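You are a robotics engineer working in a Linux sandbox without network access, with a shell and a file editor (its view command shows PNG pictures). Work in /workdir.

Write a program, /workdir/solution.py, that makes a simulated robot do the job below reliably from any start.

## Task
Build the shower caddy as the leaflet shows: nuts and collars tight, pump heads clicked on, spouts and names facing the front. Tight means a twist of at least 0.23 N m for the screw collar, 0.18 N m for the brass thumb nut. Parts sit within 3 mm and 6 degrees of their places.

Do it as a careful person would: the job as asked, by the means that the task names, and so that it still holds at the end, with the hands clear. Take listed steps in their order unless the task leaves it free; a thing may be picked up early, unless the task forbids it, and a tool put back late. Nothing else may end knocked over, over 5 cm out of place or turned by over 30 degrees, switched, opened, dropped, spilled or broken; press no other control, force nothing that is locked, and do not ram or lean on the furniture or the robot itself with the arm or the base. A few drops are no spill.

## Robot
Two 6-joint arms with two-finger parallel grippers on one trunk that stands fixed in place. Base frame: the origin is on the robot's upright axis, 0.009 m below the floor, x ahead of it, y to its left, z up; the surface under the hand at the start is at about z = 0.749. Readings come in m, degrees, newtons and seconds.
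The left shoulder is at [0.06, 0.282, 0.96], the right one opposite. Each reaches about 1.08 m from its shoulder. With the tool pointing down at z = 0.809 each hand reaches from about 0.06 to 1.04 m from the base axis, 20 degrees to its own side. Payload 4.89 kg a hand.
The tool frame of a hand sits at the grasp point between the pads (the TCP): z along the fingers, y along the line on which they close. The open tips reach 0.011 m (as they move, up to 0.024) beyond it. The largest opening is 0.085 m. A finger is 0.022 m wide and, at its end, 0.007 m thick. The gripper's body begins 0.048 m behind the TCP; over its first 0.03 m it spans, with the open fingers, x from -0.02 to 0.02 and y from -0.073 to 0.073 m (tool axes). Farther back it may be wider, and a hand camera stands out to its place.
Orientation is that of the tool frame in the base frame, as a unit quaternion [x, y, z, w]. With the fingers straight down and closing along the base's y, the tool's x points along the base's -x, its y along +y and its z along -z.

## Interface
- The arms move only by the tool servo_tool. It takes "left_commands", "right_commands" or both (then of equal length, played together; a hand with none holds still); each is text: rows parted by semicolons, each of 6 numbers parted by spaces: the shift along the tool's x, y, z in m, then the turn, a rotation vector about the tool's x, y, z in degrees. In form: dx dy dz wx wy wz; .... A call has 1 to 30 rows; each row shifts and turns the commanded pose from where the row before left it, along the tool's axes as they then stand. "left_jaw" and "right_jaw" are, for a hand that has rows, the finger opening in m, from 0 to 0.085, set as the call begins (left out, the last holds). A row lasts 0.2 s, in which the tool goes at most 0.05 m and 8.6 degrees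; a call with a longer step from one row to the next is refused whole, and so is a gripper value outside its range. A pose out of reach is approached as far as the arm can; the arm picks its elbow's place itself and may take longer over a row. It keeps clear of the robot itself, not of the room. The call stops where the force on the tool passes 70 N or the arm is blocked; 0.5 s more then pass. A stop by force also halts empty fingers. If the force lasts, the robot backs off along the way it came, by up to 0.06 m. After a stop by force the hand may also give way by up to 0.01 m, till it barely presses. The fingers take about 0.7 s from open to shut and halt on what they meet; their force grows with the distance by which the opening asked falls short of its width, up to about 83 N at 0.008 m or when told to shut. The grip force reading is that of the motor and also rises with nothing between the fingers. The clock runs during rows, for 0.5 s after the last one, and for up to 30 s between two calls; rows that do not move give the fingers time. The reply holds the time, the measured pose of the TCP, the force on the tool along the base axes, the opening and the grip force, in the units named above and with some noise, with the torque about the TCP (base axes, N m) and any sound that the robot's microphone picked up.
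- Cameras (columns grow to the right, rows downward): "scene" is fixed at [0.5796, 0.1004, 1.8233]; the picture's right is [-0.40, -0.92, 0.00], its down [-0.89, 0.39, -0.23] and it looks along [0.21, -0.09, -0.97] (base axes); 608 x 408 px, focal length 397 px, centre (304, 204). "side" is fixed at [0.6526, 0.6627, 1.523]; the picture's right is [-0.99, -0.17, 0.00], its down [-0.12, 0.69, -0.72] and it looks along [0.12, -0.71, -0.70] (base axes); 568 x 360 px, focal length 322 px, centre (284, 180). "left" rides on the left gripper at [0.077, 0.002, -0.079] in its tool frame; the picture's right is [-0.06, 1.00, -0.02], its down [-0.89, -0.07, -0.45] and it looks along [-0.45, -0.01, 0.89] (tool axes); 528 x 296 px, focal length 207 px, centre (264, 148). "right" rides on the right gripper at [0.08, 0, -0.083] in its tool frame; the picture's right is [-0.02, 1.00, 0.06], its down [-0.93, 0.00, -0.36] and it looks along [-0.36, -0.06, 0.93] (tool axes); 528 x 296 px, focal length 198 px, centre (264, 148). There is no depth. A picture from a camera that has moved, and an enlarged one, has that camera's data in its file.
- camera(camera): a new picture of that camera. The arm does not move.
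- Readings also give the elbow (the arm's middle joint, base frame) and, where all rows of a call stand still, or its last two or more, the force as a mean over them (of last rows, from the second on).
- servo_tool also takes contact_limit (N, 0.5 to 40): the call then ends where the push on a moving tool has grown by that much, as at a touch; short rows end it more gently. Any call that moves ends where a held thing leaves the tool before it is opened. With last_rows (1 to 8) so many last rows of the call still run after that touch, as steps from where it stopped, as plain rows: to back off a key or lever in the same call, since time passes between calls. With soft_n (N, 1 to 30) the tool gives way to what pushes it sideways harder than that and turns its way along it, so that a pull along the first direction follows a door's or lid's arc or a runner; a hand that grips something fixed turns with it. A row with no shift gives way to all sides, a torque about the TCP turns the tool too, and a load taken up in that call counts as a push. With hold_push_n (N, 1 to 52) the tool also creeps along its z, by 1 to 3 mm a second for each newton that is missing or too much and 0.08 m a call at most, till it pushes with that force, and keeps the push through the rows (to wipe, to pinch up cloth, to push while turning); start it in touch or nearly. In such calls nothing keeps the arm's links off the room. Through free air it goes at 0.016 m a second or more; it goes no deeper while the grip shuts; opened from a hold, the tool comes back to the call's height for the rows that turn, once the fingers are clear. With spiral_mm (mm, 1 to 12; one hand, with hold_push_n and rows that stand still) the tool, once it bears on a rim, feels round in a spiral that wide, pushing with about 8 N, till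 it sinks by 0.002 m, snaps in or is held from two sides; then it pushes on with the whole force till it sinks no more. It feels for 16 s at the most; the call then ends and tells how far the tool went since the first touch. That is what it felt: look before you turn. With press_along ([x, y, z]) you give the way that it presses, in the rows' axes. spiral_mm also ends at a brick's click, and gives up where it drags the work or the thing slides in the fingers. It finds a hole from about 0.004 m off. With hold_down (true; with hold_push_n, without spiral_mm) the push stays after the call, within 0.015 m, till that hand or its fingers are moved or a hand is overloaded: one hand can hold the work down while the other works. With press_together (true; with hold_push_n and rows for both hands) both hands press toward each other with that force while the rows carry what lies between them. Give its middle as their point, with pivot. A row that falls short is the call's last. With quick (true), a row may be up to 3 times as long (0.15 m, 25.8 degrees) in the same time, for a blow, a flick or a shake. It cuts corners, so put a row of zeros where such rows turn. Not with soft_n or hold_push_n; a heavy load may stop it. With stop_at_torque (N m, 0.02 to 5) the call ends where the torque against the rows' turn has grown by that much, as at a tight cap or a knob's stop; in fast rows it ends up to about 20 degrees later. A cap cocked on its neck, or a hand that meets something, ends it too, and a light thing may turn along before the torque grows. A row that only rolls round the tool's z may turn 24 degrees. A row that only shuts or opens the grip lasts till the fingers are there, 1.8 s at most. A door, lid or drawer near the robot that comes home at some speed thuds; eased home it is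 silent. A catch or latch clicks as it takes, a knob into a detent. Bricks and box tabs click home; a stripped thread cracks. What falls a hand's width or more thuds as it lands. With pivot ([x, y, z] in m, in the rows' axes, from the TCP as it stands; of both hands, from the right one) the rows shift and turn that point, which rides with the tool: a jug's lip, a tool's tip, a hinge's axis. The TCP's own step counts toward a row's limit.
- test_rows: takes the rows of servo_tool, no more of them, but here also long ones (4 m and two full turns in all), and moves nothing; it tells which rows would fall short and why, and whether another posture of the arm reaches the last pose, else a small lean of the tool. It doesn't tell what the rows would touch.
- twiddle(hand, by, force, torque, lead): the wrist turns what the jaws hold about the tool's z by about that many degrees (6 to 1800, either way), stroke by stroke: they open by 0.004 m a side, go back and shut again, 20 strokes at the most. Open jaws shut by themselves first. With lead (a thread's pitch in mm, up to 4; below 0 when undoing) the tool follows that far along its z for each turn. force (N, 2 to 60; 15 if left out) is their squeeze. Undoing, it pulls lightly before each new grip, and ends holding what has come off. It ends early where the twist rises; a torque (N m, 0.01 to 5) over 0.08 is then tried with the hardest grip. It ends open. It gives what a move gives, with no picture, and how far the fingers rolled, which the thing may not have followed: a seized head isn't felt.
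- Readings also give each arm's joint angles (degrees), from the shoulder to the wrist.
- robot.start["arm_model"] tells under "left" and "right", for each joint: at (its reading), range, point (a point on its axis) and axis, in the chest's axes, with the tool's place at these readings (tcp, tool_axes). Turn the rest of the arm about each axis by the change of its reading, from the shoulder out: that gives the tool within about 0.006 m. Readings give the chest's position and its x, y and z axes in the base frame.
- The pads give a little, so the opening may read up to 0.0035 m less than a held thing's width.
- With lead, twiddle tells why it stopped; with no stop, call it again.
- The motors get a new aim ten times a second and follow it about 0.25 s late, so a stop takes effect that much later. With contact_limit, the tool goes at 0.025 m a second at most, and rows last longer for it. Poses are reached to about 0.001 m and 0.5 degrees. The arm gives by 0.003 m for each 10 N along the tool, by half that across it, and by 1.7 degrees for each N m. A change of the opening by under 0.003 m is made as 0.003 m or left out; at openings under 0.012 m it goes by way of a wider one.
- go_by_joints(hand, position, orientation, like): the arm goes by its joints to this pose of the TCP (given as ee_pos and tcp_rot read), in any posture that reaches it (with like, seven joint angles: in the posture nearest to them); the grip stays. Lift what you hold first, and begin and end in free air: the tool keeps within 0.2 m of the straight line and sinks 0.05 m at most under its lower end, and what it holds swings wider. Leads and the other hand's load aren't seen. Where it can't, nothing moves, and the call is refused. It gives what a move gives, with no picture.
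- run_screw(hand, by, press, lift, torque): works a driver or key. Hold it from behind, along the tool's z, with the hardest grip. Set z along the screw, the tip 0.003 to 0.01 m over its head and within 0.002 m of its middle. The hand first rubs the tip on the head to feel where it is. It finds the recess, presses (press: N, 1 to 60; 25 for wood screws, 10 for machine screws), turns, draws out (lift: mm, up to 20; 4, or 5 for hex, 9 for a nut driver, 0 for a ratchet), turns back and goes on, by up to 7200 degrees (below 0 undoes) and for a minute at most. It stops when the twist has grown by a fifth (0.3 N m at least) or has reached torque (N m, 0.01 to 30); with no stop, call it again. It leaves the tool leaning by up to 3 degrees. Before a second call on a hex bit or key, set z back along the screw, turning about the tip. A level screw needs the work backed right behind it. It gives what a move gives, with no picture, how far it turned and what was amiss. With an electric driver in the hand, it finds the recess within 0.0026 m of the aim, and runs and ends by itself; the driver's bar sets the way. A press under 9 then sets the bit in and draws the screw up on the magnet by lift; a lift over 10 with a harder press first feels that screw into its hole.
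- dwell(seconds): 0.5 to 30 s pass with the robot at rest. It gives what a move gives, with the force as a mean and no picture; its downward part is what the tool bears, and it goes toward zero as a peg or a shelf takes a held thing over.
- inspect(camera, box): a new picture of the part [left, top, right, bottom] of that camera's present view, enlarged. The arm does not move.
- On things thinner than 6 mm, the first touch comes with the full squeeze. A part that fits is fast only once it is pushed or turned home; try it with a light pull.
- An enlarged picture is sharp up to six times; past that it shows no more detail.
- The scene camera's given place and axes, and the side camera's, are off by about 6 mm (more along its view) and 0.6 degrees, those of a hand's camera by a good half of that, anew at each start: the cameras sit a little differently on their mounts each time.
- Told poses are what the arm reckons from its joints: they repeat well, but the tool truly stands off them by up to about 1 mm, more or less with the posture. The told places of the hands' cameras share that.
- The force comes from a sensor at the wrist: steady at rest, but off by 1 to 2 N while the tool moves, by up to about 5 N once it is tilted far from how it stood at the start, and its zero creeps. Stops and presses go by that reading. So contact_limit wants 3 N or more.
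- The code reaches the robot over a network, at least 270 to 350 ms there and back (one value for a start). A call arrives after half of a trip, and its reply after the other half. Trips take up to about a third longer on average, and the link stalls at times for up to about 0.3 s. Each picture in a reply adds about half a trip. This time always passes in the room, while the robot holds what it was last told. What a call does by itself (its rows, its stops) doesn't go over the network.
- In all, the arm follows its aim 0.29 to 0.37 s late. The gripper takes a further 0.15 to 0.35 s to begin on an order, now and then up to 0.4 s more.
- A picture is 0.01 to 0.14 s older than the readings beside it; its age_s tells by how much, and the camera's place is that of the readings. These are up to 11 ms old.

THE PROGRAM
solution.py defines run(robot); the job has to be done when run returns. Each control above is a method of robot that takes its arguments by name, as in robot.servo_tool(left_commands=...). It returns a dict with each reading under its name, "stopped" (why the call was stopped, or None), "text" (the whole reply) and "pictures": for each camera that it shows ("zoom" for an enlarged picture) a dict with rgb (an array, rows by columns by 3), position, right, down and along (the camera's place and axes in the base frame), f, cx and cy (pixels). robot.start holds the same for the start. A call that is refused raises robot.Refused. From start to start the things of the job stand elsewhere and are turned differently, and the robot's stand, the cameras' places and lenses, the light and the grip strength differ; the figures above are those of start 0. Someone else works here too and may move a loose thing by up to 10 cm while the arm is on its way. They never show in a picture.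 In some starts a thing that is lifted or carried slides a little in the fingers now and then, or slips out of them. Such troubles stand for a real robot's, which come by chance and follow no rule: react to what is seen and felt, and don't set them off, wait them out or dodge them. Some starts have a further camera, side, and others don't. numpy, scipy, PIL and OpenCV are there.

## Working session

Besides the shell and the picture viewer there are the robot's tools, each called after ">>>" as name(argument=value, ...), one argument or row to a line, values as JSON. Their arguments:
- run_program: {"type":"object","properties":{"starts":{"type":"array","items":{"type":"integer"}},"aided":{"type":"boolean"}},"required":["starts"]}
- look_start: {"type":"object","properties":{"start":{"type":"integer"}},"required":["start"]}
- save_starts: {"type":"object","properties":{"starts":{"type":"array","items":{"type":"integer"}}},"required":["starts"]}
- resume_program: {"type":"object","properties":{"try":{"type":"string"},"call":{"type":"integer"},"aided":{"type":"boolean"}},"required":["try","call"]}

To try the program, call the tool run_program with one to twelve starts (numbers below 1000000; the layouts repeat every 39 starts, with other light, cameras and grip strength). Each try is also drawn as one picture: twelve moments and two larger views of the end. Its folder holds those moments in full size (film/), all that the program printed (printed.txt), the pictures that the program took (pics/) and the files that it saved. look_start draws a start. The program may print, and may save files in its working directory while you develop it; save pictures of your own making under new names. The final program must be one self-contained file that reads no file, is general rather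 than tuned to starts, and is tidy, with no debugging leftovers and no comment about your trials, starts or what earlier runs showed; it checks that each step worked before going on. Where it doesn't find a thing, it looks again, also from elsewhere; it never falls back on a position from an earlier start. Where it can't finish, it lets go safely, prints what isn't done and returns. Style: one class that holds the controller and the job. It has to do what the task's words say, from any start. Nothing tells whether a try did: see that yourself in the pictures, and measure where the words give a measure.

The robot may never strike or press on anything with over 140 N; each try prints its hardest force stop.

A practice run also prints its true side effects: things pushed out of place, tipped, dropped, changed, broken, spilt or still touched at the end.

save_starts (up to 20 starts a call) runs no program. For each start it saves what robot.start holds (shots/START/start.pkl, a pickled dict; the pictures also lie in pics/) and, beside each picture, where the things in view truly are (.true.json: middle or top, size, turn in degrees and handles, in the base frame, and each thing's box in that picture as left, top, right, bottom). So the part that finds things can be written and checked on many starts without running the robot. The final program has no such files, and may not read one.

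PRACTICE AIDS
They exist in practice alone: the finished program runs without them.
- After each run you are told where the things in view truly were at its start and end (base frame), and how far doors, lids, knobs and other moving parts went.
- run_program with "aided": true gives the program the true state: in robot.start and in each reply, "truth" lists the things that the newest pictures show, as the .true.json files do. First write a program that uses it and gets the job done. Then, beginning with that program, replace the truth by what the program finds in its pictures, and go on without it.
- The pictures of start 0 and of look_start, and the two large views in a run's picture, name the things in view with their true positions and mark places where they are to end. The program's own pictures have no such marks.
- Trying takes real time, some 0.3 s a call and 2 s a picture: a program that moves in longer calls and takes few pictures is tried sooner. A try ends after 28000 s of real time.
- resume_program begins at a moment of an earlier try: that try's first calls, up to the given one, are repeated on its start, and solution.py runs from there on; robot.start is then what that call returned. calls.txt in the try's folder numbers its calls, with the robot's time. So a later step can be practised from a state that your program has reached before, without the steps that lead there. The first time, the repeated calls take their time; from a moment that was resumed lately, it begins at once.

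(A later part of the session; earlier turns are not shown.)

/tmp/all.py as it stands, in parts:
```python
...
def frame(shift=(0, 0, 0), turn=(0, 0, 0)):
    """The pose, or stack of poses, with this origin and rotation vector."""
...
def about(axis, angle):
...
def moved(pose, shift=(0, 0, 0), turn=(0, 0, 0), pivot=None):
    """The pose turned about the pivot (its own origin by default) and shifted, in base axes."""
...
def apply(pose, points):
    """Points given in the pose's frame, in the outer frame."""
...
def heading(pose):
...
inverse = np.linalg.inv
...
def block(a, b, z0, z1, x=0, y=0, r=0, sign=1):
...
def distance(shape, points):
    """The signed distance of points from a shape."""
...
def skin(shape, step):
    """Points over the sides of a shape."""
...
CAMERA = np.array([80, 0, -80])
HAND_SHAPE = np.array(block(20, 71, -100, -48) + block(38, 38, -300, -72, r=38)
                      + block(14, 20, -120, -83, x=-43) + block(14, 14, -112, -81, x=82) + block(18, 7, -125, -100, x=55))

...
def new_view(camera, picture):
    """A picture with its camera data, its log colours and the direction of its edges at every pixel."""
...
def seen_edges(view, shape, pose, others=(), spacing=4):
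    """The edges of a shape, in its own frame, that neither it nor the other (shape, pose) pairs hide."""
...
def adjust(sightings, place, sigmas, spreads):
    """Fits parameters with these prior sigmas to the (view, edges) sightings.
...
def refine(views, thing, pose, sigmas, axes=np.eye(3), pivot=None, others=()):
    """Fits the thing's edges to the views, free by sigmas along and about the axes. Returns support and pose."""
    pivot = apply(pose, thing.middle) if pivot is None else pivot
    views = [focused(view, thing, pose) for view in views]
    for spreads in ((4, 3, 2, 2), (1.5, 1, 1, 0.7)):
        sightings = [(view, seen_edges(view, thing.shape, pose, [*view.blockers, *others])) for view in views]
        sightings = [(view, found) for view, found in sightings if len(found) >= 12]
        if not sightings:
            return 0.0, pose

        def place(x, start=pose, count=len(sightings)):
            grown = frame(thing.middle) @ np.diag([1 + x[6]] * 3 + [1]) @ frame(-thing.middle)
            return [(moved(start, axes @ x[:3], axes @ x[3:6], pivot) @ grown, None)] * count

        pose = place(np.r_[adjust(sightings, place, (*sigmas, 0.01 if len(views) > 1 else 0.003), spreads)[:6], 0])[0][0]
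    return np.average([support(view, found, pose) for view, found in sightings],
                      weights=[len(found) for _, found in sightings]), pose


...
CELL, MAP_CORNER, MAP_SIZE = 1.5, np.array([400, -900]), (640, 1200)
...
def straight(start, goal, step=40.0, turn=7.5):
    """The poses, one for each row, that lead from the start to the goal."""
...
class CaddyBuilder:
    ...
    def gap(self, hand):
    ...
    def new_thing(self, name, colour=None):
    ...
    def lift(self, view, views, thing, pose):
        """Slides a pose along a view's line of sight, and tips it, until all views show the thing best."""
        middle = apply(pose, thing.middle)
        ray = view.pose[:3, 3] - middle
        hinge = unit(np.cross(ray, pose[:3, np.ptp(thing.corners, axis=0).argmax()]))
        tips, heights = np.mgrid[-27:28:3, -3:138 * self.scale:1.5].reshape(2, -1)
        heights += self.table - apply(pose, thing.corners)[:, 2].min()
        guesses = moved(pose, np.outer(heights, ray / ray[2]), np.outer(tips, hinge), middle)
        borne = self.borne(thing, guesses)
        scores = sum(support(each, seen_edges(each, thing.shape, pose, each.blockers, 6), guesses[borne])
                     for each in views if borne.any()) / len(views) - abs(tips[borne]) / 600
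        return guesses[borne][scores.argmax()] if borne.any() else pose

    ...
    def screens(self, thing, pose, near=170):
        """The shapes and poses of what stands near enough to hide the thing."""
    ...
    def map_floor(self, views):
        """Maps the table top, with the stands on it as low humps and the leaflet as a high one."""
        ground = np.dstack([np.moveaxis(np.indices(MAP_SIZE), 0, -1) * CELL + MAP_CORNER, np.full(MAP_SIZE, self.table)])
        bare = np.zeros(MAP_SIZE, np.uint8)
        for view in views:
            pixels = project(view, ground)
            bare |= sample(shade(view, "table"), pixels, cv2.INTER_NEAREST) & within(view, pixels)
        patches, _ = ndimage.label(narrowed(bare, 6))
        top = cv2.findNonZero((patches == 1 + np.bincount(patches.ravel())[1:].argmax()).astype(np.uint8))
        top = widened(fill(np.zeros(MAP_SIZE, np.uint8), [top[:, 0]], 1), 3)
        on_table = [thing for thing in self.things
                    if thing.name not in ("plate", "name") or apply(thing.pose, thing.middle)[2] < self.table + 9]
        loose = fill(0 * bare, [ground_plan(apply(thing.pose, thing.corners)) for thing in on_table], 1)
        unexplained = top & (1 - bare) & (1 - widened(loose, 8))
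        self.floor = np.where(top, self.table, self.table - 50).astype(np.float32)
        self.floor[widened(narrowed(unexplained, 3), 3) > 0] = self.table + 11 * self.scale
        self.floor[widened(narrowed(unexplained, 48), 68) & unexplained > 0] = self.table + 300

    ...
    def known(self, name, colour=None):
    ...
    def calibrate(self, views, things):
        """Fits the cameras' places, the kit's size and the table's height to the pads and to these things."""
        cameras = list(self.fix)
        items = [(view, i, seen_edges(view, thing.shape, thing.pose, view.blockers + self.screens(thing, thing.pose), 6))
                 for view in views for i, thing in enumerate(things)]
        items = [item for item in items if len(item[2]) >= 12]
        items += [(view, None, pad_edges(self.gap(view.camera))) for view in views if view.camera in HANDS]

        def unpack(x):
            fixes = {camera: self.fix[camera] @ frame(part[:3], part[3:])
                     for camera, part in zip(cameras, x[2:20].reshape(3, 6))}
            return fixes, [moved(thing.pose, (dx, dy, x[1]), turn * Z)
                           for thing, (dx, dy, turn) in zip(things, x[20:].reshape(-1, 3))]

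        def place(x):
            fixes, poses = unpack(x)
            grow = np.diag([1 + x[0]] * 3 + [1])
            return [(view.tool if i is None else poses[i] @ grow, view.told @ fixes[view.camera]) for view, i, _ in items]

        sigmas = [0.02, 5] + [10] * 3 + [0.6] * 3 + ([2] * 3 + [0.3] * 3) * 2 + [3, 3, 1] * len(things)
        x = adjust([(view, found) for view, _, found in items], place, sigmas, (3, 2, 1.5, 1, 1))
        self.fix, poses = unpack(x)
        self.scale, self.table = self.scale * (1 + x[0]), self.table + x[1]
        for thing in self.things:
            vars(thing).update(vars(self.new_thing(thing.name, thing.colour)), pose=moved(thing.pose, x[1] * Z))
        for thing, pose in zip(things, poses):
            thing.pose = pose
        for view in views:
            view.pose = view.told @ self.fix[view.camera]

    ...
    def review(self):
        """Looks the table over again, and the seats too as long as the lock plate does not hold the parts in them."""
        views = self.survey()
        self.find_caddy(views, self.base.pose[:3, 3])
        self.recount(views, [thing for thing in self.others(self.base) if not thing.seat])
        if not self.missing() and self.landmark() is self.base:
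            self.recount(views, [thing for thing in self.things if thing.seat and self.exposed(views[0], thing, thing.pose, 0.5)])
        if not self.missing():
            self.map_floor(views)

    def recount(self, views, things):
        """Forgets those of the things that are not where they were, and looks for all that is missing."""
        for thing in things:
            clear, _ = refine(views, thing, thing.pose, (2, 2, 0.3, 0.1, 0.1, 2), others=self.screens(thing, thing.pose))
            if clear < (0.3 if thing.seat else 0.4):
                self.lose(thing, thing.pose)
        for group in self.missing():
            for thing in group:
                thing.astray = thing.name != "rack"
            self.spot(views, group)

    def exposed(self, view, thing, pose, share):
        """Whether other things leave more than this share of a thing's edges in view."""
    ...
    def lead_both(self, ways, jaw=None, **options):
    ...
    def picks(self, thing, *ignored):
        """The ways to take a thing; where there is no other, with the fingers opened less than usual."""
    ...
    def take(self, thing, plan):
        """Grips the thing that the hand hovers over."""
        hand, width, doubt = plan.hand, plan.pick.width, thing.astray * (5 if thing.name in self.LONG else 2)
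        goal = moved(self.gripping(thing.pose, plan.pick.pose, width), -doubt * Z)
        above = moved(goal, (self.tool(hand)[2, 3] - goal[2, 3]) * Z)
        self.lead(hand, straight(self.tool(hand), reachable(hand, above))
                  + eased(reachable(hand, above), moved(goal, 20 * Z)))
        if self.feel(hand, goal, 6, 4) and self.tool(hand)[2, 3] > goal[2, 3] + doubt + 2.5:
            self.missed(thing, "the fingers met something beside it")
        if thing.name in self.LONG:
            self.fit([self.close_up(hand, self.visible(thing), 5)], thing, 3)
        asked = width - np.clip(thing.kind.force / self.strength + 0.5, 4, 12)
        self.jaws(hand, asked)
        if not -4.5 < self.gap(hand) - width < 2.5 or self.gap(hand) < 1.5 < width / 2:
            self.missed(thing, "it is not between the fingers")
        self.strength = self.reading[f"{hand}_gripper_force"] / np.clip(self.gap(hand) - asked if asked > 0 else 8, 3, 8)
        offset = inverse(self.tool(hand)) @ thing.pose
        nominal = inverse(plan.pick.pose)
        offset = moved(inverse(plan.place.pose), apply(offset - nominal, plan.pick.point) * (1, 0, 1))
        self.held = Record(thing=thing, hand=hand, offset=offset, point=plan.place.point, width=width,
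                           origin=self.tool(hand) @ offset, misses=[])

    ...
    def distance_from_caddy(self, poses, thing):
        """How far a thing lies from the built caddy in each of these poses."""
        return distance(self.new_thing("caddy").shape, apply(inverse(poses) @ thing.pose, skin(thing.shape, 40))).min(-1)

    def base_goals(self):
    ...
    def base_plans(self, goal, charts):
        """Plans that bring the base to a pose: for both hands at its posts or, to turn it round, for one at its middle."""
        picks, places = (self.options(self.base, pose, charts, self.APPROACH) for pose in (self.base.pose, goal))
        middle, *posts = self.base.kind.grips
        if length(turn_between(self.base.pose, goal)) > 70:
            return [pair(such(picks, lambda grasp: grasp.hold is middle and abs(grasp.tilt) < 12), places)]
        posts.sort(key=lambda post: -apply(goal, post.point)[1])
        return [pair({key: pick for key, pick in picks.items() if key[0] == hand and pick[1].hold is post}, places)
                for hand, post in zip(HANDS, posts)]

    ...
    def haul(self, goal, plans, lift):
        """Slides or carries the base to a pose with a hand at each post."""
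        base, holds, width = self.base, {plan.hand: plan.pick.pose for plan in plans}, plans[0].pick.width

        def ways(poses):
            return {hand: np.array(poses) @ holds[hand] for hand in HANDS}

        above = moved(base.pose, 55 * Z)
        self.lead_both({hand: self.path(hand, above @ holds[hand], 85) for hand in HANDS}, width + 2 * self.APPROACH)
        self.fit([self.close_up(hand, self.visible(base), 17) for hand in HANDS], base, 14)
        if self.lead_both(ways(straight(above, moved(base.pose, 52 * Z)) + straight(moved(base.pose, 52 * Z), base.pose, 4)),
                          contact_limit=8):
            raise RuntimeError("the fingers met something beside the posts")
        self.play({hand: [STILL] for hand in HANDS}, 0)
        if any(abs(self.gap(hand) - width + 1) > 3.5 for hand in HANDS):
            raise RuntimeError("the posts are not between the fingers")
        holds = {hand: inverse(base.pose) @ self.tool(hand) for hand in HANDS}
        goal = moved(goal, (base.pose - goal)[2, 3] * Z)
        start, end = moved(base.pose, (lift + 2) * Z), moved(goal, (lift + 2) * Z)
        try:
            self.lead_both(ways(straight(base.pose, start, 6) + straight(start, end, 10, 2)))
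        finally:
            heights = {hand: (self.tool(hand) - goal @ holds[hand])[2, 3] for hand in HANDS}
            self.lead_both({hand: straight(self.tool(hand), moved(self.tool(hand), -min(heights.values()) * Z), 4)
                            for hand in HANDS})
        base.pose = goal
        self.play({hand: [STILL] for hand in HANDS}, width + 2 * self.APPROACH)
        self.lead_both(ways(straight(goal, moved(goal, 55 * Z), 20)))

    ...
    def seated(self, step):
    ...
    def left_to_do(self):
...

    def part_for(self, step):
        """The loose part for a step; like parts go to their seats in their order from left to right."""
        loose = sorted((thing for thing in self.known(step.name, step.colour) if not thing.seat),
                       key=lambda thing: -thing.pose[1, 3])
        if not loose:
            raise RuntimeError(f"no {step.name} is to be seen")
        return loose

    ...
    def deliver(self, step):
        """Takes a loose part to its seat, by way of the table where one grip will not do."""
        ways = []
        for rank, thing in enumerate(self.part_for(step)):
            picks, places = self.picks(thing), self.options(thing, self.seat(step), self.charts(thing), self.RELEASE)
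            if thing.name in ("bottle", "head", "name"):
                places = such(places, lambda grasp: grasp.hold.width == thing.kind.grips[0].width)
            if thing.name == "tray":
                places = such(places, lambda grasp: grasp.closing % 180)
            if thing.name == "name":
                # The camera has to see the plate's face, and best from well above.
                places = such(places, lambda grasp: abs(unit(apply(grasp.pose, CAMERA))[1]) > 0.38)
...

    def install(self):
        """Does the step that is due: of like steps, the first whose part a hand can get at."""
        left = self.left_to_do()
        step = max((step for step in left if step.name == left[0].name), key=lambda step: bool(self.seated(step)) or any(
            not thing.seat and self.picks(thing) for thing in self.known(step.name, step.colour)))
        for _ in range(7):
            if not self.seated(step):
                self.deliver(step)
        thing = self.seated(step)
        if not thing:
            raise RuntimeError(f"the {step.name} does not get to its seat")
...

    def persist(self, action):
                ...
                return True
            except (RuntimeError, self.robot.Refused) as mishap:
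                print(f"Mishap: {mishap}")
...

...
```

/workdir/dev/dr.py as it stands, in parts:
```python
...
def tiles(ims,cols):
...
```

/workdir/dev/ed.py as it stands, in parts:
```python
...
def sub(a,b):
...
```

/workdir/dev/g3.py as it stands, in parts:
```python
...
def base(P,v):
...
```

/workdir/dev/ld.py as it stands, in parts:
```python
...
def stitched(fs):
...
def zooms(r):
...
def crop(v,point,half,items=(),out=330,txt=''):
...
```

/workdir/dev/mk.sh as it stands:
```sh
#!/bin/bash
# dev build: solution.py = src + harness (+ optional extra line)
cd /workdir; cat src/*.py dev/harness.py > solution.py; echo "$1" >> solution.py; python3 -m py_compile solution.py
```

```bash
cd /workdir/dev; cat > p42.py <<'E'
from ed import *
sub('''block(38, 38, -300, -72, r=38)
                      + block(14, 20, -120, -83, x=-43) + block(14, 14''','''block(38, 38, -300, -72, r=38) + block(14, 20, -120, -83, x=-43)
                      + block(14, 14''')
sub('''        pose = place(np.r_[adjust(sightings, place, (*sigmas, 0.01 if len(views) > 1 else 0.003), spreads)[:6], 0])[0][0]
''','''        best = adjust(sightings, place, (*sigmas, 0.01 if len(views) > 1 else 0.003), spreads)
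        pose = place(np.r_[best[:6], 0])[0][0]
''')
sub('''        middle = apply(pose, thing.middle)
        for roll in range(-45, 46, 10) if thing.name in self.LONG else ():
            poses = frame(middle) @ about(Z, heading(pose) + np.arange(-9, 10, 1.5)) @ about(X, roll) @ frame(-thing.middle)
''','''        level = frame(apply(pose, thing.middle)) @ about(Z, heading(pose) + np.arange(-9, 10, 1.5))
        for roll in range(-45, 46, 10) if thing.name in self.LONG else ():
            poses = level @ about(X, roll) @ frame(-thing.middle)
''')
sub('''        ground = np.dstack([np.moveaxis(np.indices(MAP_SIZE), 0, -1) * CELL + MAP_CORNER, np.full(MAP_SIZE, self.table)])
''','''        ground = np.dstack([np.dstack(np.indices(MAP_SIZE)) * CELL + MAP_CORNER, np.full(MAP_SIZE, self.table)])
''')
sub('''        items = [(view, i, seen_edges(view, thing.shape, thing.pose, view.blockers + self.screens(thing, thing.pose), 6))
                 for view in views for i, thing in enumerate(things)]
''','''        screens = [self.screens(thing, thing.pose) for thing in things]
        items = [(view, i, seen_edges(view, thing.shape, thing.pose, view.blockers + screens[i], 6))
                 for view in views for i, thing in enumerate(things)]
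''')
sub('''            return [(view.tool if i is None else poses[i] @ grow, view.told @ fixes[view.camera]) for view, i, _ in items]
''','''            return [(view.tool if i is None else poses[i] @ grow, view.told @ fixes[view.camera])
                    for view, i, _ in items]
''')
sub('''            self.recount(views, [thing for thing in self.things if thing.seat and self.exposed(views[0], thing, thing.pose, 0.5)])
''','''            self.recount(views, [thing for thing in self.things
                                 if thing.seat and self.exposed(views[0], thing, thing.pose, 0.5)])
''')
sub('''            clear, _ = refine(views, thing, thing.pose, (2, 2, 0.3, 0.1, 0.1, 2), others=self.screens(thing, thing.pose))
''','''            screens = self.screens(thing, thing.pose)
            clear, _ = refine(views, thing, thing.pose, (2, 2, 0.3, 0.1, 0.1, 2), others=screens)
''')
sub('''        self.strength = self.reading[f"{hand}_gripper_force"] / np.clip(self.gap(hand) - asked if asked > 0 else 8, 3, 8)
''','''        squeeze = np.clip(self.gap(hand) - asked, 3, 8) if asked > 0 else 8
        self.strength = self.reading[f"{hand}_gripper_force"] / squeeze
''')
sub('''        return distance(self.new_thing("caddy").shape, apply(inverse(poses) @ thing.pose, skin(thing.shape, 40))).min(-1)
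''','''        points = apply(inverse(poses) @ thing.pose, skin(thing.shape, 40))
        return distance(self.new_thing("caddy").shape, points).min(-1)
''')
sub('"""Plans that bring the base to a pose: for both hands at its posts or, to turn it round, for one at its middle."""','"""Plans that bring the base to a pose: both hands at its posts or, to turn it round, one at its middle."""')
sub('''        above = moved(base.pose, 55 * Z)
        self.lead_both({hand: self.path''','''        above = moved(base.pose, 55 * Z)
        self.lead_both({hand: self.path''')
sub('''        if self.lead_both(ways(straight(above, moved(base.pose, 52 * Z)) + straight(moved(base.pose, 52 * Z), base.pose, 4)),
                          contact_limit=8):
''','''        aligned = moved(base.pose, 52 * Z)
        if self.lead_both(ways(straight(above, aligned) + straight(aligned, base.pose, 4)), contact_limit=8):
''')
sub('''    def install(self):
        """Does the step that is due: of like steps, the first whose part a hand can get at."""
        left = self.left_to_do()
        step = max((step for step in left if step.name == left[0].name), key=lambda step: bool(self.seated(step)) or any(
            not thing.seat and self.picks(thing) for thing in self.known(step.name, step.colour)))
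''','''    def ready(self, step):
        """Whether a step's part is in its seat or a hand can get at it."""
        return bool(self.seated(step)) or any(not thing.seat and self.picks(thing)
                                              for thing in self.known(step.name, step.colour))

    def install(self):
        """Does the step that is due: of like steps, the first that is ready."""
        left = self.left_to_do()
        step = max((step for step in left if step.name == left[0].name), key=self.ready)
''')
sub('''    def part_for(self, step):
        """The loose part for a step; like parts go to their seats in their order from left to right."""''','''    def parts_for(self, step):
        """The loose parts that would do for a step, from left to right."""''')
sub('self.part_for(step)','self.parts_for(step)')
sub('except (RuntimeError, self.robot.Refused) as mishap:','except (RuntimeError, ValueError, cv2.error, self.robot.Refused) as mishap:')
E
python3 p42.py; cd ..; awk 'length>120 {print FILENAME":"FNR}' src/*.py; cd dev; ls looks | head -50 | tr '\n' ' '; python3 sim.py looks/c1.pkl looks/c23.pkl | cut -c1-700; cat > t47.py <<'E'
from ld import *
from dr import tiles
ims=[]
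for n in (172,177,178,140,181,143,144,151):
    fs=list(zooms('038_%d'%n).values())[24:28]; p=stitched(fs); v=new_view('scene',p); ims.append(crop(v,(1200,-30,850),260,[],330,str(n)))
tiles(ims,4)
E
python3 t47.py
```

```text
c1.pkl c10.pkl c11.pkl c12.pkl c13.pkl c14.pkl c15.pkl c16.pkl c17.pkl c18.pkl c19.pkl c2.pkl c21.pkl c23.pkl c24.pkl c25.pkl c28.pkl c29.pkl c3.pkl c30.pkl c31.pkl c32.pkl c33.pkl c34.pkl c35.pkl c36.pkl c37.pkl c38.pkl c4.pkl c47.pkl c48.pkl c49.pkl c5.pkl c6.pkl c69.pkl c7.pkl c78.pkl c8.pkl c9.pkl 1 t532 cpu20 (853,-27,-79) (853,-27,-79) tra:r0(3) bot:l-10(5) bot:l-20(11) bot:l-40(21) pla:l25(19) nut:l0(1) ~l0/300 nut:r-10(5) ~r0/300 pum:r-25(13) pum:r-20(11) pum:r-15(8) col:l-10(9) ~l0/300 col:l-20(14) ~r-20/150 col:r-25(19) ~r-10/160 hea:l-10(6) hea:l-20(13) hea:r-10(7) nam:r0(7) nam:r-15(8) nam:r-20(35) nam:r-20(19)
23 t536 cpu19 (967,-117,-82) HAUL[-30, -30]^0(924,-120,-89) (924,-120,-89) tra:r0(9) bot:l-45(23) bot:l-50(33) bot:r-45(36) pla:r45(39) nut:l-30(15) ~l-40/110 nut:r-15(8) ~r-15/140 pum:r-35(18) pum:r-25(15) pum:r-20(12) col:r-35(22) ~r-30/100 col:r-20(16) ~r-25/110 col:r-15(14) ~r-20/130 hea:r-40(21) hea:r-35(31) hea:r-20(10) nam:r0(30) nam:r-15(8) nam:r-15(17) nam:r-15(17)
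```

View /workdir/view/a.png

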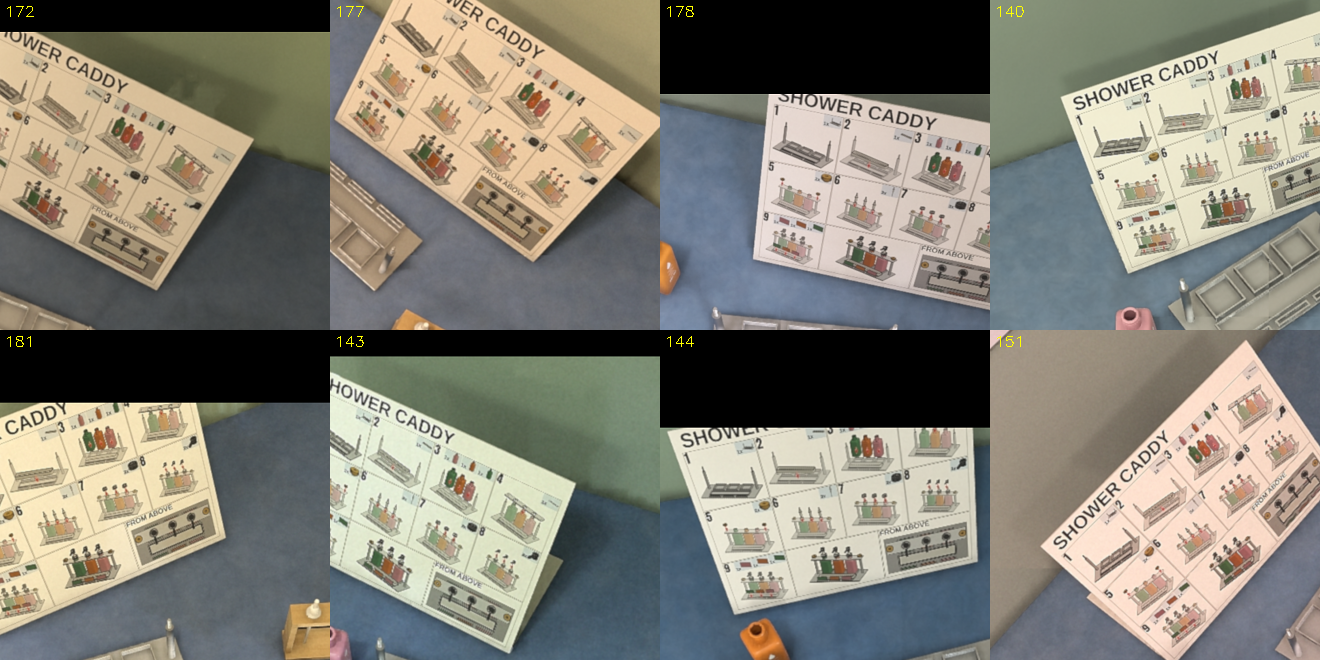

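```bash
cd /workdir/dev; ./mk.sh; tail -3 ../solution.py | cut -c1-100
```

```text
    for t in c.things: vars(t).update({k: v for k, v in vars(c.new_thing(t.name, t.colour)).items() 
    _dump(c, 'first'); return c
```

>>> run_program(
  starts=[200,201,202,203,204,205,206,207],
)

```text
start 200: the program ran to its end; ended at 1364 s after 617 calls; force stops 0; side effects: none; picture: runs/047_start200/film.png
truly, at the start (base frame, m): caddy base middle [0.887, 0.151, 0.803], turned -93.0 degrees; green caddy bottle middle [0.62, 0.556, 0.799], turned -177.0 degrees; dip tube pump middle [0.954, -0.081, 0.819], turned 144.0 degrees; green name plate middle [0.837, -0.224, 0.754], turned -65.0 degrees; orange caddy bottle middle [0.844, 0.51, 0.799], turned 53.0 degrees; dip tube pump middle [0.966, -0.138, 0.819], turned -101.0 degrees; orange name plate middle [0.875, -0.305, 0.754], turned -65.0 degrees; pink caddy bottle middle [0.859, 0.429, 0.799], turned 22.0 degrees; dip tube pump middle [0.954, -0.211, 0.819], turned 170.0 degrees; pink name plate middle [0.798, -0.143, 0.754], turned 115.0 degrees; lock plate middle [0.728, 0.146, 0.747], turned 100.0 degrees; white drip tray middle [0.654, 0.125, 0.742], turned -76.0 degrees; screw collar middle [0.785, 0.37, 0.741], turned -69.0 degrees; pump head middle [0.622, 0.379, 0.743], turned 79.0 degrees; screw collar middle [0.622, 0.321, 0.741], turned 86.0 degrees; pump head middle [0.782, 0.424, 0.743], turned 84.0 degrees
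truly, at the end (base frame, m): caddy base middle [0.859, 0.126, 0.803], turned -81.0 degrees; green caddy bottle middle [0.876, 0.205, 0.807], turned -171.0 degrees; dip tube pump middle [0.876, 0.206, 0.836], turned 171.0 degrees; green name plate middle [0.785, 0.19, 0.755], turned -81.0 degrees; orange caddy bottle middle [0.889, 0.13, 0.807], turned 8.0 degrees; dip tube pump middle [0.889, 0.13, 0.836], turned -68.0 degrees; orange name plate middle [0.797, 0.115, 0.755], turned -81.0 degrees; pink caddy bottle middle [0.902, 0.055, 0.807], turned 9.0 degrees; dip tube pump middle [0.902, 0.055, 0.836], turned -169.0 degrees; pink name plate middle [0.809, 0.041, 0.755], turned -81.0 degrees; lock plate middle [0.888, 0.13, 0.85], turned 99.0 degrees; white drip tray middle [0.833, 0.121, 0.75], turned -81.0 degrees; screw collar middle [0.889, 0.13, 0.871], turned -124.0 degrees; pump head middle [0.885, 0.052, 0.912], turned -80.0 degrees; screw collar middle [0.902, 0.055, 0.871], turned 19.0 degrees; pump head middle [0.872, 0.127, 0.913], turned -80.0 degrees
The caddy is built.

start 201: the program ran to its end; ended at 1896 s after 838 calls; force stops 0; side effects: none; picture: runs/047_start201/film.png
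truly, at the start (base frame, m): caddy base middle [0.908, -0.037, 0.808], turned -90.0 degrees; green caddy bottle middle [0.808, 0.48, 0.804], turned -33.0 degrees; dip tube pump middle [0.881, -0.264, 0.822], turned -175.0 degrees; green name plate middle [0.79, -0.335, 0.763], turned -81.0 degrees; orange caddy bottle middle [0.808, 0.322, 0.804], turned -5.0 degrees; dip tube pump middle [0.918, -0.303, 0.822], turned -47.0 degrees; orange name plate middle [0.778, -0.254, 0.763], turned 98.0 degrees; pink caddy bottle middle [0.666, 0.429, 0.804], turned -3.0 degrees; dip tube pump middle [0.955, -0.343, 0.822], turned 0.0 degrees; pink name plate middle [0.802, -0.416, 0.763], turned -82.0 degrees; lock plate middle [0.75, -0.032, 0.758], turned 87.0 degrees; white drip tray middle [0.668, -0.003, 0.752], turned -73.0 degrees; screw collar middle [0.864, 0.208, 0.751], turned -164.0 degrees; pump head middle [0.633, 0.168, 0.753], turned -75.0 degrees; screw collar middle [0.747, 0.195, 0.751], turned -88.0 degrees; pump head middle [0.715, 0.277, 0.753], turned -90.0 degrees
truly, at the end (base frame, m): caddy base middle [0.883, -0.054, 0.808], turned -94.0 degrees; green caddy bottle middle [0.915, 0.013, 0.811], turned -96.0 degrees; dip tube pump middle [0.916, 0.013, 0.838], turned 170.0 degrees; green name plate middle [0.831, 0.019, 0.764], turned -94.0 degrees; orange caddy bottle middle [0.91, -0.056, 0.811], turned -5.0 degrees; dip tube pump middle [0.91, -0.056, 0.838], turned -14.0 degrees; orange name plate middle [0.825, -0.05, 0.764], turned -94.0 degrees; pink caddy bottle middle [0.905, -0.125, 0.811], turned -4.0 degrees; dip tube pump middle [0.905, -0.125, 0.838], turned 40.0 degrees; pink name plate middle [0.82, -0.118, 0.764], turned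 -94.0 degrees; lock plate middle [0.911, -0.057, 0.851], turned -94.0 degrees; white drip tray middle [0.859, -0.051, 0.759], turned -94.0 degrees; screw collar middle [0.915, 0.013, 0.87], turned -100.0 degrees; pump head middle [0.889, -0.123, 0.907], turned -95.0 degrees; screw collar middle [0.91, -0.056, 0.87], turned 10.0 degrees; pump head middle [0.9, 0.014, 0.907], turned -93.0 degrees
Mishap: the nut does not get tight
Mishap: the head was not gripped: it is not between the fingers
The caddy is built.

start 202: the program ran to its end; ended at 1618 s after 707 calls; force stops 0; side effects: none; picture: runs/047_start202/film.png
truly, at the start (base frame, m): caddy base middle [0.902, 0.039, 0.802], turned -109.0 degrees; green caddy bottle middle [0.889, 0.33, 0.798], turned -98.0 degrees; dip tube pump middle [0.933, -0.211, 0.816], turned -130.0 degrees; green name plate middle [0.758, -0.369, 0.759], turned 87.0 degrees; orange caddy bottle middle [0.939, 0.421, 0.798], turned -24.0 degrees; dip tube pump middle [0.896, -0.248, 0.816], turned -91.0 degrees; orange name plate middle [0.761, -0.29, 0.759], turned 87.0 degrees; pink caddy bottle middle [0.755, 0.548, 0.798], turned 84.0 degrees; dip tube pump middle [0.858, -0.284, 0.816], turned -127.0 degrees; pink name plate middle [0.765, -0.211, 0.759], turned 87.0 degrees; lock plate middle [0.737, 0.033, 0.755], turned 77.0 degrees; white drip tray middle [0.659, 0.022, 0.748], turned -86.0 degrees; screw collar middle [0.813, 0.289, 0.747], turned -63.0 degrees; pump head middle [0.78, 0.21, 0.749], turned -88.0 degrees; screw collar middle [0.88, 0.386, 0.747], turned -119.0 degrees; pump head middle [0.628, 0.346, 0.749], turned -104.0 degrees
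truly, at the end (base frame, m): caddy base middle [0.871, -0.019, 0.802], turned -101.0 degrees; green caddy bottle middle [0.909, 0.042, 0.805], turned -100.0 degrees; dip tube pump middle [0.91, 0.042, 0.831], turned -121.0 degrees; green name plate middle [0.829, 0.056, 0.76], turned -101.0 degrees; orange caddy bottle middle [0.897, -0.024, 0.805], turned -11.0 degrees; dip tube pump middle [0.897, -0.023, 0.831], turned -92.0 degrees; orange name plate middle [0.816, -0.009, 0.76], turned -101.0 degrees; pink caddy bottle middle [0.884, -0.09, 0.805], turned 79.0 degrees; dip tube pump middle [0.884, -0.09, 0.831], turned -117.0 degrees; pink name plate middle [0.804, -0.075, 0.76], turned -100.0 degrees; lock plate middle [0.898, -0.024, 0.844], turned 79.0 degrees; white drip tray middle [0.848, -0.015, 0.755], turned -101.0 degrees; screw collar middle [0.884, -0.09, 0.862], turned -81.0 degrees; pump head middle [0.869, -0.087, 0.898], turned -102.0 degrees; screw collar middle [0.897, -0.024, 0.862], turned -157.0 degrees; pump head middle [0.882, -0.02, 0.898], turned -100.0 degrees
Mishap: the nut is not where it should be
The caddy is built.

start 203: the program ran to its end; ended at 1619 s after 714 calls; force stops 0; side effects: none; picture: runs/047_start203/film.png
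truly, at the start (base frame, m): caddy base middle [0.921, -0.157, 0.811], turned -125.0 degrees; green caddy bottle middle [0.836, 0.308, 0.808], turned 167.0 degrees; dip tube pump middle [0.875, -0.428, 0.827], turned 30.0 degrees; green name plate middle [0.718, -0.453, 0.763], turned 92.0 degrees; orange caddy bottle middle [1.033, 0.053, 0.808], turned 109.0 degrees; dip tube pump middle [0.874, -0.487, 0.827], turned 107.0 degrees; orange name plate middle [0.721, -0.542, 0.763], turned -88.0 degrees; pink caddy bottle middle [1.005, 0.316, 0.808], turned 116.0 degrees; dip tube pump middle [0.874, -0.546, 0.827], turned -1.0 degrees; pink name plate middle [0.716, -0.364, 0.763], turned -88.0 degrees; lock plate middle [0.675, -0.119, 0.758], turned 94.0 degrees; white drip tray middle [0.746, -0.133, 0.752], turned 84.0 degrees; screw collar middle [0.804, 0.051, 0.75], turned -61.0 degrees; pump head middle [0.703, 0.081, 0.752], turned -89.0 degrees; screw collar middle [0.88, 0.147, 0.75], turned -78.0 degrees; pump head middle [0.824, 0.091, 0.752], turned -90.0 degrees
truly, at the end (base frame, m): caddy base middle [0.921, -0.157, 0.811], turned -125.0 degrees; green caddy bottle middle [0.989, -0.113, 0.815], turned 145.0 degrees; dip tube pump middle [0.989, -0.112, 0.845], turned -17.0 degrees; green name plate middle [0.913, -0.06, 0.764], turned -125.0 degrees; orange caddy bottle middle [0.946, -0.173, 0.815], turned 145.0 degrees; dip tube pump middle [0.945, -0.173, 0.845], turned 113.0 degrees; orange name plate middle [0.87, -0.121, 0.764], turned -125.0 degrees; pink caddy bottle middle [0.904, -0.235, 0.815], turned 55.0 degrees; dip tube pump middle [0.903, -0.235, 0.845], turned -33.0 degrees; pink name plate middle [0.828, -0.182, 0.764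], turned -125.0 degrees; lock plate middle [0.945, -0.174, 0.858], turned 55.0 degrees; white drip tray middle [0.899, -0.142, 0.759], turned 55.0 degrees; screw collar middle [0.904, -0.235, 0.879], turned 153.0 degrees; pump head middle [0.931, -0.163, 0.919], turned -125.0 degrees; screw collar middle [0.946, -0.173, 0.879], turned 153.0 degrees; pump head middle [0.975, -0.102, 0.919], turned -125.0 degrees
Mishap: the plate has slipped out of the fingers
The caddy is built.

start 204: the program ran to its end; ended at 1484 s after 660 calls; force stops 0; side effects: none; picture: runs/047_start204/film.png
truly, at the start (base frame, m): caddy base middle [0.916, -0.026, 0.799], turned -87.0 degrees; green caddy bottle middle [0.979, 0.255, 0.796], turned 44.0 degrees; dip tube pump middle [0.894, -0.308, 0.814], turned 164.0 degrees; green name plate middle [0.713, -0.395, 0.754], turned 76.0 degrees; orange caddy bottle middle [0.816, 0.432, 0.796], turned -102.0 degrees; dip tube pump middle [0.861, -0.352, 0.814], turned 112.0 degrees; orange name plate middle [0.733, -0.314, 0.754], turned 76.0 degrees; pink caddy bottle middle [0.829, 0.193, 0.796], turned -112.0 degrees; dip tube pump middle [0.828, -0.396, 0.814], turned 160.0 degrees; pink name plate middle [0.753, -0.234, 0.754], turned 76.0 degrees; lock plate middle [0.736, -0.023, 0.749], turned 81.0 degrees; white drip tray middle [0.645, -0.082, 0.743], turned -82.0 degrees; screw collar middle [0.746, 0.164, 0.742], turned -102.0 degrees; pump head middle [0.681, 0.183, 0.744], turned -88.0 degrees; screw collar middle [0.647, -0.244, 0.742], turned -54.0 degrees; pump head middle [0.666, 0.252, 0.744], turned -109.0 degrees
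truly, at the end (base frame, m): caddy base middle [0.868, -0.039, 0.799], turned -94.0 degrees; green caddy bottle middle [0.9, 0.028, 0.803], turned 86.0 degrees; dip tube pump middle [0.9, 0.028, 0.83], turned -172.0 degrees; green name plate middle [0.815, 0.035, 0.755], turned -94.0 degrees; orange caddy bottle middle [0.896, -0.042, 0.803], turned -94.0 degrees; dip tube pump middle [0.895, -0.041, 0.83], turned 149.0 degrees; orange name plate middle [0.811, -0.035, 0.755], turned -94.0 degrees; pink caddy bottle middle [0.891, -0.111, 0.803], turned -94.0 degrees; dip tube pump middle [0.891, -0.111, 0.83], turned -174.0 degrees; pink name plate middle [0.805, -0.104, 0.755], turned -94.0 degrees; lock plate middle [0.896, -0.041, 0.843], turned -94.0 degrees; white drip tray middle [0.844, -0.037, 0.75], turned -94.0 degrees; screw collar middle [0.896, -0.042, 0.863], turned 163.0 degrees; pump head middle [0.875, -0.11, 0.9], turned -95.0 degrees; screw collar middle [0.891, -0.111, 0.863], turned -88.0 degrees; pump head middle [0.879, -0.04, 0.9], turned -95.0 degrees
Mishap: the collar was not gripped: it is not between the fingers
The caddy is built.

start 205: the program ran to its end; ended at 1474 s after 706 calls; force stops 0; side effects: none; picture: runs/047_start205/film.png
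truly, at the start (base frame, m): caddy base middle [0.929, -0.2, 0.792], turned -90.0 degrees; green caddy bottle middle [0.938, 0.336, 0.789], turned 107.0 degrees; dip tube pump middle [0.873, -0.456, 0.806], turned -156.0 degrees; green name plate middle [0.748, -0.439, 0.75], turned -105.0 degrees; orange caddy bottle middle [0.774, 0.25, 0.789], turned 123.0 degrees; dip tube pump middle [0.844, -0.499, 0.806], turned 59.0 degrees; orange name plate middle [0.728, -0.514, 0.75], turned -104.0 degrees; pink caddy bottle middle [0.894, 0.081, 0.789], turned 44.0 degrees; dip tube pump middle [0.813, -0.54, 0.806], turned -133.0 degrees; pink name plate middle [0.707, -0.589, 0.75], turned 75.0 degrees; lock plate middle [0.699, -0.158, 0.747], turned -98.0 degrees; white drip tray middle [0.631, -0.105, 0.739], turned 86.0 degrees; screw collar middle [0.799, -0.039, 0.738], turned 108.0 degrees; pump head middle [0.698, 0.034, 0.74], turned -84.0 degrees; screw collar middle [0.818, 0.107, 0.738], turned -73.0 degrees; pump head middle [0.72, 0.101, 0.74], turned -87.0 degrees
truly, at the end (base frame, m): caddy base middle [0.822, -0.099, 0.792], turned -90.0 degrees; green caddy bottle middle [0.848, -0.034, 0.795], turned 89.0 degrees; dip tube pump middle [0.848, -0.034, 0.821], turned -99.0 degrees; green name plate middle [0.768, -0.033, 0.751], turned -90.0 degrees; orange caddy bottle middle [0.848, -0.099, 0.795], turned 89.0 degrees; dip tube pump middle [0.848, -0.099, 0.821], turned 78.0 degrees; orange name plate middle [0.767, -0.099, 0.751], turned -90.0 degrees; pink caddy bottle middle [0.848, -0.165, 0.795], turned 0.0 degrees; dip tube pump middle [0.848, -0.165, 0.821], turned -66.0 degrees; pink name plate middle [0.767, -0.164, 0.751],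 turned -90.0 degrees; lock plate middle [0.848, -0.098, 0.833], turned -90.0 degrees; white drip tray middle [0.799, -0.099, 0.746], turned 90.0 degrees; screw collar middle [0.848, -0.165, 0.851], turned -33.0 degrees; pump head middle [0.833, -0.165, 0.886], turned -90.0 degrees; screw collar middle [0.848, -0.099, 0.851], turned 178.0 degrees; pump head middle [0.833, -0.099, 0.886], turned -91.0 degrees
Mishap: the name has slipped out of the fingers
The caddy is built.

start 206: the program ran to its end; ended at 1480 s after 667 calls; force stops 0; side effects: none; picture: runs/047_start206/film.png
truly, at the start (base frame, m): caddy base middle [0.907, 0.122, 0.807], turned -79.0 degrees; green caddy bottle middle [0.834, 0.585, 0.803], turned 86.0 degrees; dip tube pump middle [0.857, -0.192, 0.823], turned -79.0 degrees; green name plate middle [0.745, -0.145, 0.758], turned -84.0 degrees; orange caddy bottle middle [0.81, 0.346, 0.803], turned -28.0 degrees; dip tube pump middle [0.849, -0.251, 0.823], turned -50.0 degrees; orange name plate middle [0.761, -0.312, 0.758], turned -84.0 degrees; pink caddy bottle middle [0.847, 0.42, 0.803], turned -69.0 degrees; dip tube pump middle [0.84, -0.309, 0.823], turned -167.0 degrees; pink name plate middle [0.754, -0.234, 0.758], turned 96.0 degrees; lock plate middle [0.748, 0.113, 0.751], turned 100.0 degrees; white drip tray middle [0.669, 0.09, 0.746], turned -78.0 degrees; screw collar middle [0.709, 0.318, 0.745], turned -61.0 degrees; pump head middle [0.624, 0.241, 0.747], turned -98.0 degrees; screw collar middle [0.742, 0.417, 0.745], turned 39.0 degrees; pump head middle [0.656, 0.35, 0.747], turned -84.0 degrees
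truly, at the end (base frame, m): caddy base middle [0.884, 0.041, 0.807], turned -83.0 degrees; green caddy bottle middle [0.904, 0.121, 0.811], turned 98.0 degrees; dip tube pump middle [0.904, 0.12, 0.841], turned -51.0 degrees; green name plate middle [0.812, 0.109, 0.759], turned -83.0 degrees; orange caddy bottle middle [0.914, 0.045, 0.811], turned 6.0 degrees; dip tube pump middle [0.914, 0.045, 0.841], turned -34.0 degrees; orange name plate middle [0.821, 0.034, 0.759], turned -83.0 degrees; pink caddy bottle middle [0.923, -0.029, 0.811], turned -82.0 degrees; dip tube pump middle [0.923, -0.029, 0.841], turned -135.0 degrees; pink name plate middle [0.831, -0.042, 0.759], turned -83.0 degrees; lock plate middle [0.914, 0.045, 0.855], turned -83.0 degrees; white drip tray middle [0.857, 0.041, 0.757], turned -83.0 degrees; screw collar middle [0.923, -0.029, 0.876], turned 12.0 degrees; pump head middle [0.906, -0.031, 0.916], turned -83.0 degrees; screw collar middle [0.914, 0.045, 0.876], turned 113.0 degrees; pump head middle [0.897, 0.043, 0.916], turned -82.0 degrees
Mishap: the bottle has slipped out of the fingers
The caddy is built.

start 207: the program ran to its end; ended at 1418 s after 655 calls; force stops 0; side effects: none; picture: runs/047_start207/film.png
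truly, at the start (base frame, m): caddy base middle [0.888, -0.195, 0.813], turned 87.0 degrees; green caddy bottle middle [0.985, 0.045, 0.809], turned -44.0 degrees; dip tube pump middle [0.795, -0.454, 0.828], turned -55.0 degrees; green name plate middle [0.683, -0.582, 0.768], turned 76.0 degrees; orange caddy bottle middle [0.872, 0.058, 0.809], turned -91.0 degrees; dip tube pump middle [0.802, -0.509, 0.828], turned -130.0 degrees; orange name plate middle [0.724, -0.422, 0.768], turned 76.0 degrees; pink caddy bottle middle [0.761, 0.273, 0.809], turned 98.0 degrees; dip tube pump middle [0.81, -0.563, 0.828], turned -157.0 degrees; pink name plate middle [0.704, -0.502, 0.768], turned 76.0 degrees; lock plate middle [0.738, -0.174, 0.763], turned 80.0 degrees; white drip tray middle [0.653, -0.159, 0.757], turned 100.0 degrees; screw collar middle [0.818, 0.012, 0.756], turned -130.0 degrees; pump head middle [0.722, 0.047, 0.758], turned -95.0 degrees; screw collar middle [0.805, 0.09, 0.756], turned -96.0 degrees; pump head middle [0.724, 0.106, 0.758], turned -121.0 degrees
truly, at the end (base frame, m): caddy base middle [0.866, -0.179, 0.813], turned -98.0 degrees; green caddy bottle middle [0.904, -0.115, 0.816], turned -8.0 degrees; dip tube pump middle [0.904, -0.115, 0.844], turned -68.0 degrees; green name plate middle [0.818, -0.102, 0.769], turned -98.0 degrees; orange caddy bottle middle [0.893, -0.184, 0.816], turned -98.0 degrees; dip tube pump middle [0.893, -0.184, 0.844], turned -118.0 degrees; orange name plate middle [0.808, -0.171, 0.769], turned -98.0 degrees; pink caddy bottle middle [0.883, -0.252, 0.816], turned 82.0 degrees; dip tube pump middle [0.883, -0.252, 0.844], turned -126.0 degrees; pink name plate middle [0.798, -0.239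, 0.769], turned -98.0 degrees; lock plate middle [0.894, -0.183, 0.857], turned 82.0 degrees; white drip tray middle [0.841, -0.175, 0.764], turned 81.0 degrees; screw collar middle [0.883, -0.252, 0.876], turned -51.0 degrees; pump head middle [0.867, -0.25, 0.913], turned -98.0 degrees; screw collar middle [0.893, -0.184, 0.876], turned -16.0 degrees; pump head middle [0.877, -0.182, 0.913], turned -98.0 degrees
The caddy is built.
```

```bash
cd /workdir/dev; cat sum.py | head -30; for n in 200 201 202 203 204 205 206 207; do echo == $n; grep -E 'TIGHT|!!!' ../runs/047_start$n/log.txt | cut -c1-150; done
```

```text
# one line per step of a run's log:  python3 dev/sum.py 016
import sys,re,glob
for d in sorted(glob.glob('/workdir/runs/%s*'%sys.argv[1].replace('_','_start')),key=lambda d:int(d.split('start')[-1])):
    t=open(d+'/log.txt').read(); out=[]
    for i,p in enumerate(re.split(r'(?m)^(?=.*== STEP)',t)):
        m=re.search(r'STEP (\w+)',p); n=m[1][:3] if m else 'pre'
        hv=''.join(h[0]+x for h,x in re.findall(r'HOVER.* (left|right) tilt (\S+)',p))
        pk=[len(re.findall(r'   \. . 2 \[',a))+1 for a in re.findall(r'(?s) grip ((?:(?! grip ).)*?)SEEK',p)]
        sc=re.search(r'SCREW (.)\S+ tilt (\S+) arc (\d+)',p)
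        out.append(n+':'+hv+(' p'+'+'.join(map(str,pk)) if pk and pk!=[1] else '')+(' ~%s%s/%sx%d'%(*sc.groups(),p.count('quick=')+1) if sc else '')+''.join(' [#%s %s]'%(a,re.sub(r"RuntimeError\(.|stopped in row \d+ |; the comm.*|.\)$",'',b)[:60]) for a,b in re.findall(r'#(\d+) !!! \w+ (.*)',p)))
    print(d.split('start')[-1],'|',', '.join(out),'|',t.strip().split('\n')[-1][:40].strip())
== 200
 441.1 #218 TIGHT True grip 23 0.0 0.2 0.22 0.26 0.33
 693.9 #295 TIGHT True grip 22 0.04 0.45 0.29 0.43 0.5
 907.9 #392 TIGHT True grip 27 0.0 0.01 0.32 0.46
 993.8 #431 TIGHT True grip 21 0.0 0.0 0.43 0.58
1101.3 #474 TIGHT True grip 21 0.0 -0.02 0.52 0.62
== 201
 800.1 #324 !!! screw RuntimeError('the nut does not get tight')
 877.5 #373 TIGHT True grip 27 0.02 0.33 0.36
1059.4 #447 TIGHT True grip 28 0.01 0.19 0.19 0.26 0.25 0.28 0.35
1279.5 #546 TIGHT True grip 28 0.02 0.41 0.66
1393.0 #591 TIGHT True grip 34 0.05 0.07 0.63 0.58
1491.9 #632 TIGHT True grip 26 0.0 0.03 0.48 0.61
1563.2 #666 !!! take RuntimeError('the head was not gripped: it is not between the fingers')
== 202
 295.3 #143 !!! fit RuntimeError('the nut is not where it should be')
 597.1 #256 TIGHT True grip 27 0.05 0.28 0.33 0.29 0.28 0.29 0.24 0.23 0.19 0.19 0.21 0.33 0.33
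 767.8 #323 TIGHT False grip 26 -0.01 0.02 0.09 0.1 0.16 0.17 0.15 0.19 0.23 0.24 0.22 0.21 0.2 0.17 0.16 0.11
 780.1 #329 TIGHT True grip 34 -0.01 0.31 0.37
1008.7 #431 TIGHT True grip 24 -0.03 -0.02 0.39 0.31
1138.6 #483 TIGHT True grip 21 -0.07 -0.02 0.19 0.13 0.03 0.06 0.27 0.33
1238.1 #523 TIGHT True grip 18 0.0 0.0 0.37 0.39
== 203
 267.6 #132 !!! insert RuntimeError('the plate has slipped out of the fingers')
 719.6 #306 TIGHT True grip 28 0.05 0.4 0.34
 874.2 #360 TIGHT True grip 26 0.01 0.25 0.27 0.32
1122.3 #469 TIGHT True grip 27 0.03 0.03 0.6 0.6
1251.4 #521 TIGHT True grip 23 0.03 0.02 0.32 0.28 0.22 0.15 0.3 0.42 0.47
1341.8 #562 TIGHT True grip 26 0.0 0.02 0.16 0.3 0.4 0.51
== 204
 468.3 #194 TIGHT True grip 29 -0.02 0.43 0.44
 604.7 #244 TIGHT True grip 29 -0.01 0.18 0.25 0.3
 834.8 #346 TIGHT True grip 23 -0.05 -0.09 0.48 0.42
 962.9 #395 TIGHT True grip 24 -0.05 -0.03 0.55 0.56
 986.1 #407 !!! take RuntimeError('the collar was not gripped: it is not between the fingers')
1116.6 #479 TIGHT True grip 23 0.01 0.0 0.51 0.48
== 205
 458.5 #208 TIGHT False grip 26 0.02 0.17 0.2 0.22 0.25 0.24 0.21 0.16 0.18 0.13 0.09 0.02 0.09 0.15 0.26 0.14
 477.4 #219 TIGHT True grip 32 -0.01 0.15 0.17 0.19 0.21 0.22 0.25 0.3
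 637.8 #283 TIGHT False grip 22 0.01 0.16 0.22 0.2 0.18 0.15 0.12 0.14 0.1 0.09 0.05 0.12 0.18 0.24 0.17 0.19
 658.6 #295 TIGHT True grip 32 0.01 0.1 0.15 0.17 0.2 0.22 0.23 0.27 0.28
 876.3 #393 TIGHT True grip 26 0.02 0.08 0.27 0.44 0.42
 971.5 #436 TIGHT True grip 19 0.01 0.03 0.08 0.13 0.2 0.24 0.32 0.38
1061.0 #476 TIGHT True grip 21 0.01 0.01 0.27 0.33 0.38
1321.6 #616 !!! insert RuntimeError('the name has slipped out of the fingers')
== 206
 205.0 #111 !!! insert RuntimeError('the bottle has slipped out of the fingers')
 506.5 #252 TIGHT True grip 24 0.02 0.13 0.19 0.2 0.26 0.21 0.19 0.24 0.27 0.41 0.37
 744.9 #327 TIGHT True grip 29 -0.06 0.17 0.26 0.37
 978.7 #427 TIGHT True grip 26 0.03 0.02 0.48 0.85
1083.8 #472 TIGHT True grip 29 0.07 0.08 0.62 0.72
1200.3 #516 TIGHT True grip 29 -0.15 -0.14 0.4 0.53
== 207
 484.8 #210 TIGHT False grip 23 0.09 0.34 0.33 0.32 0.26 0.26 0.25 0.22 0.16 0.14 0.23 0.3 0.34 0.33 0.29 0.21
 497.6 #216 TIGHT True grip 35 0.11 0.47 0.53
 622.7 #266 TIGHT True grip 31 0.0 0.19 0.23 0.26 0.31
 842.9 #365 TIGHT True grip 27 0.04 0.26 0.45 0.52
 927.0 #402 TIGHT True grip 34 0.01 0.01 0.19 0.47
1017.2 #443 TIGHT True grip 19 -0.01 0.01 0.18 0.11 0.2 0.29 0.33 0.43
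```

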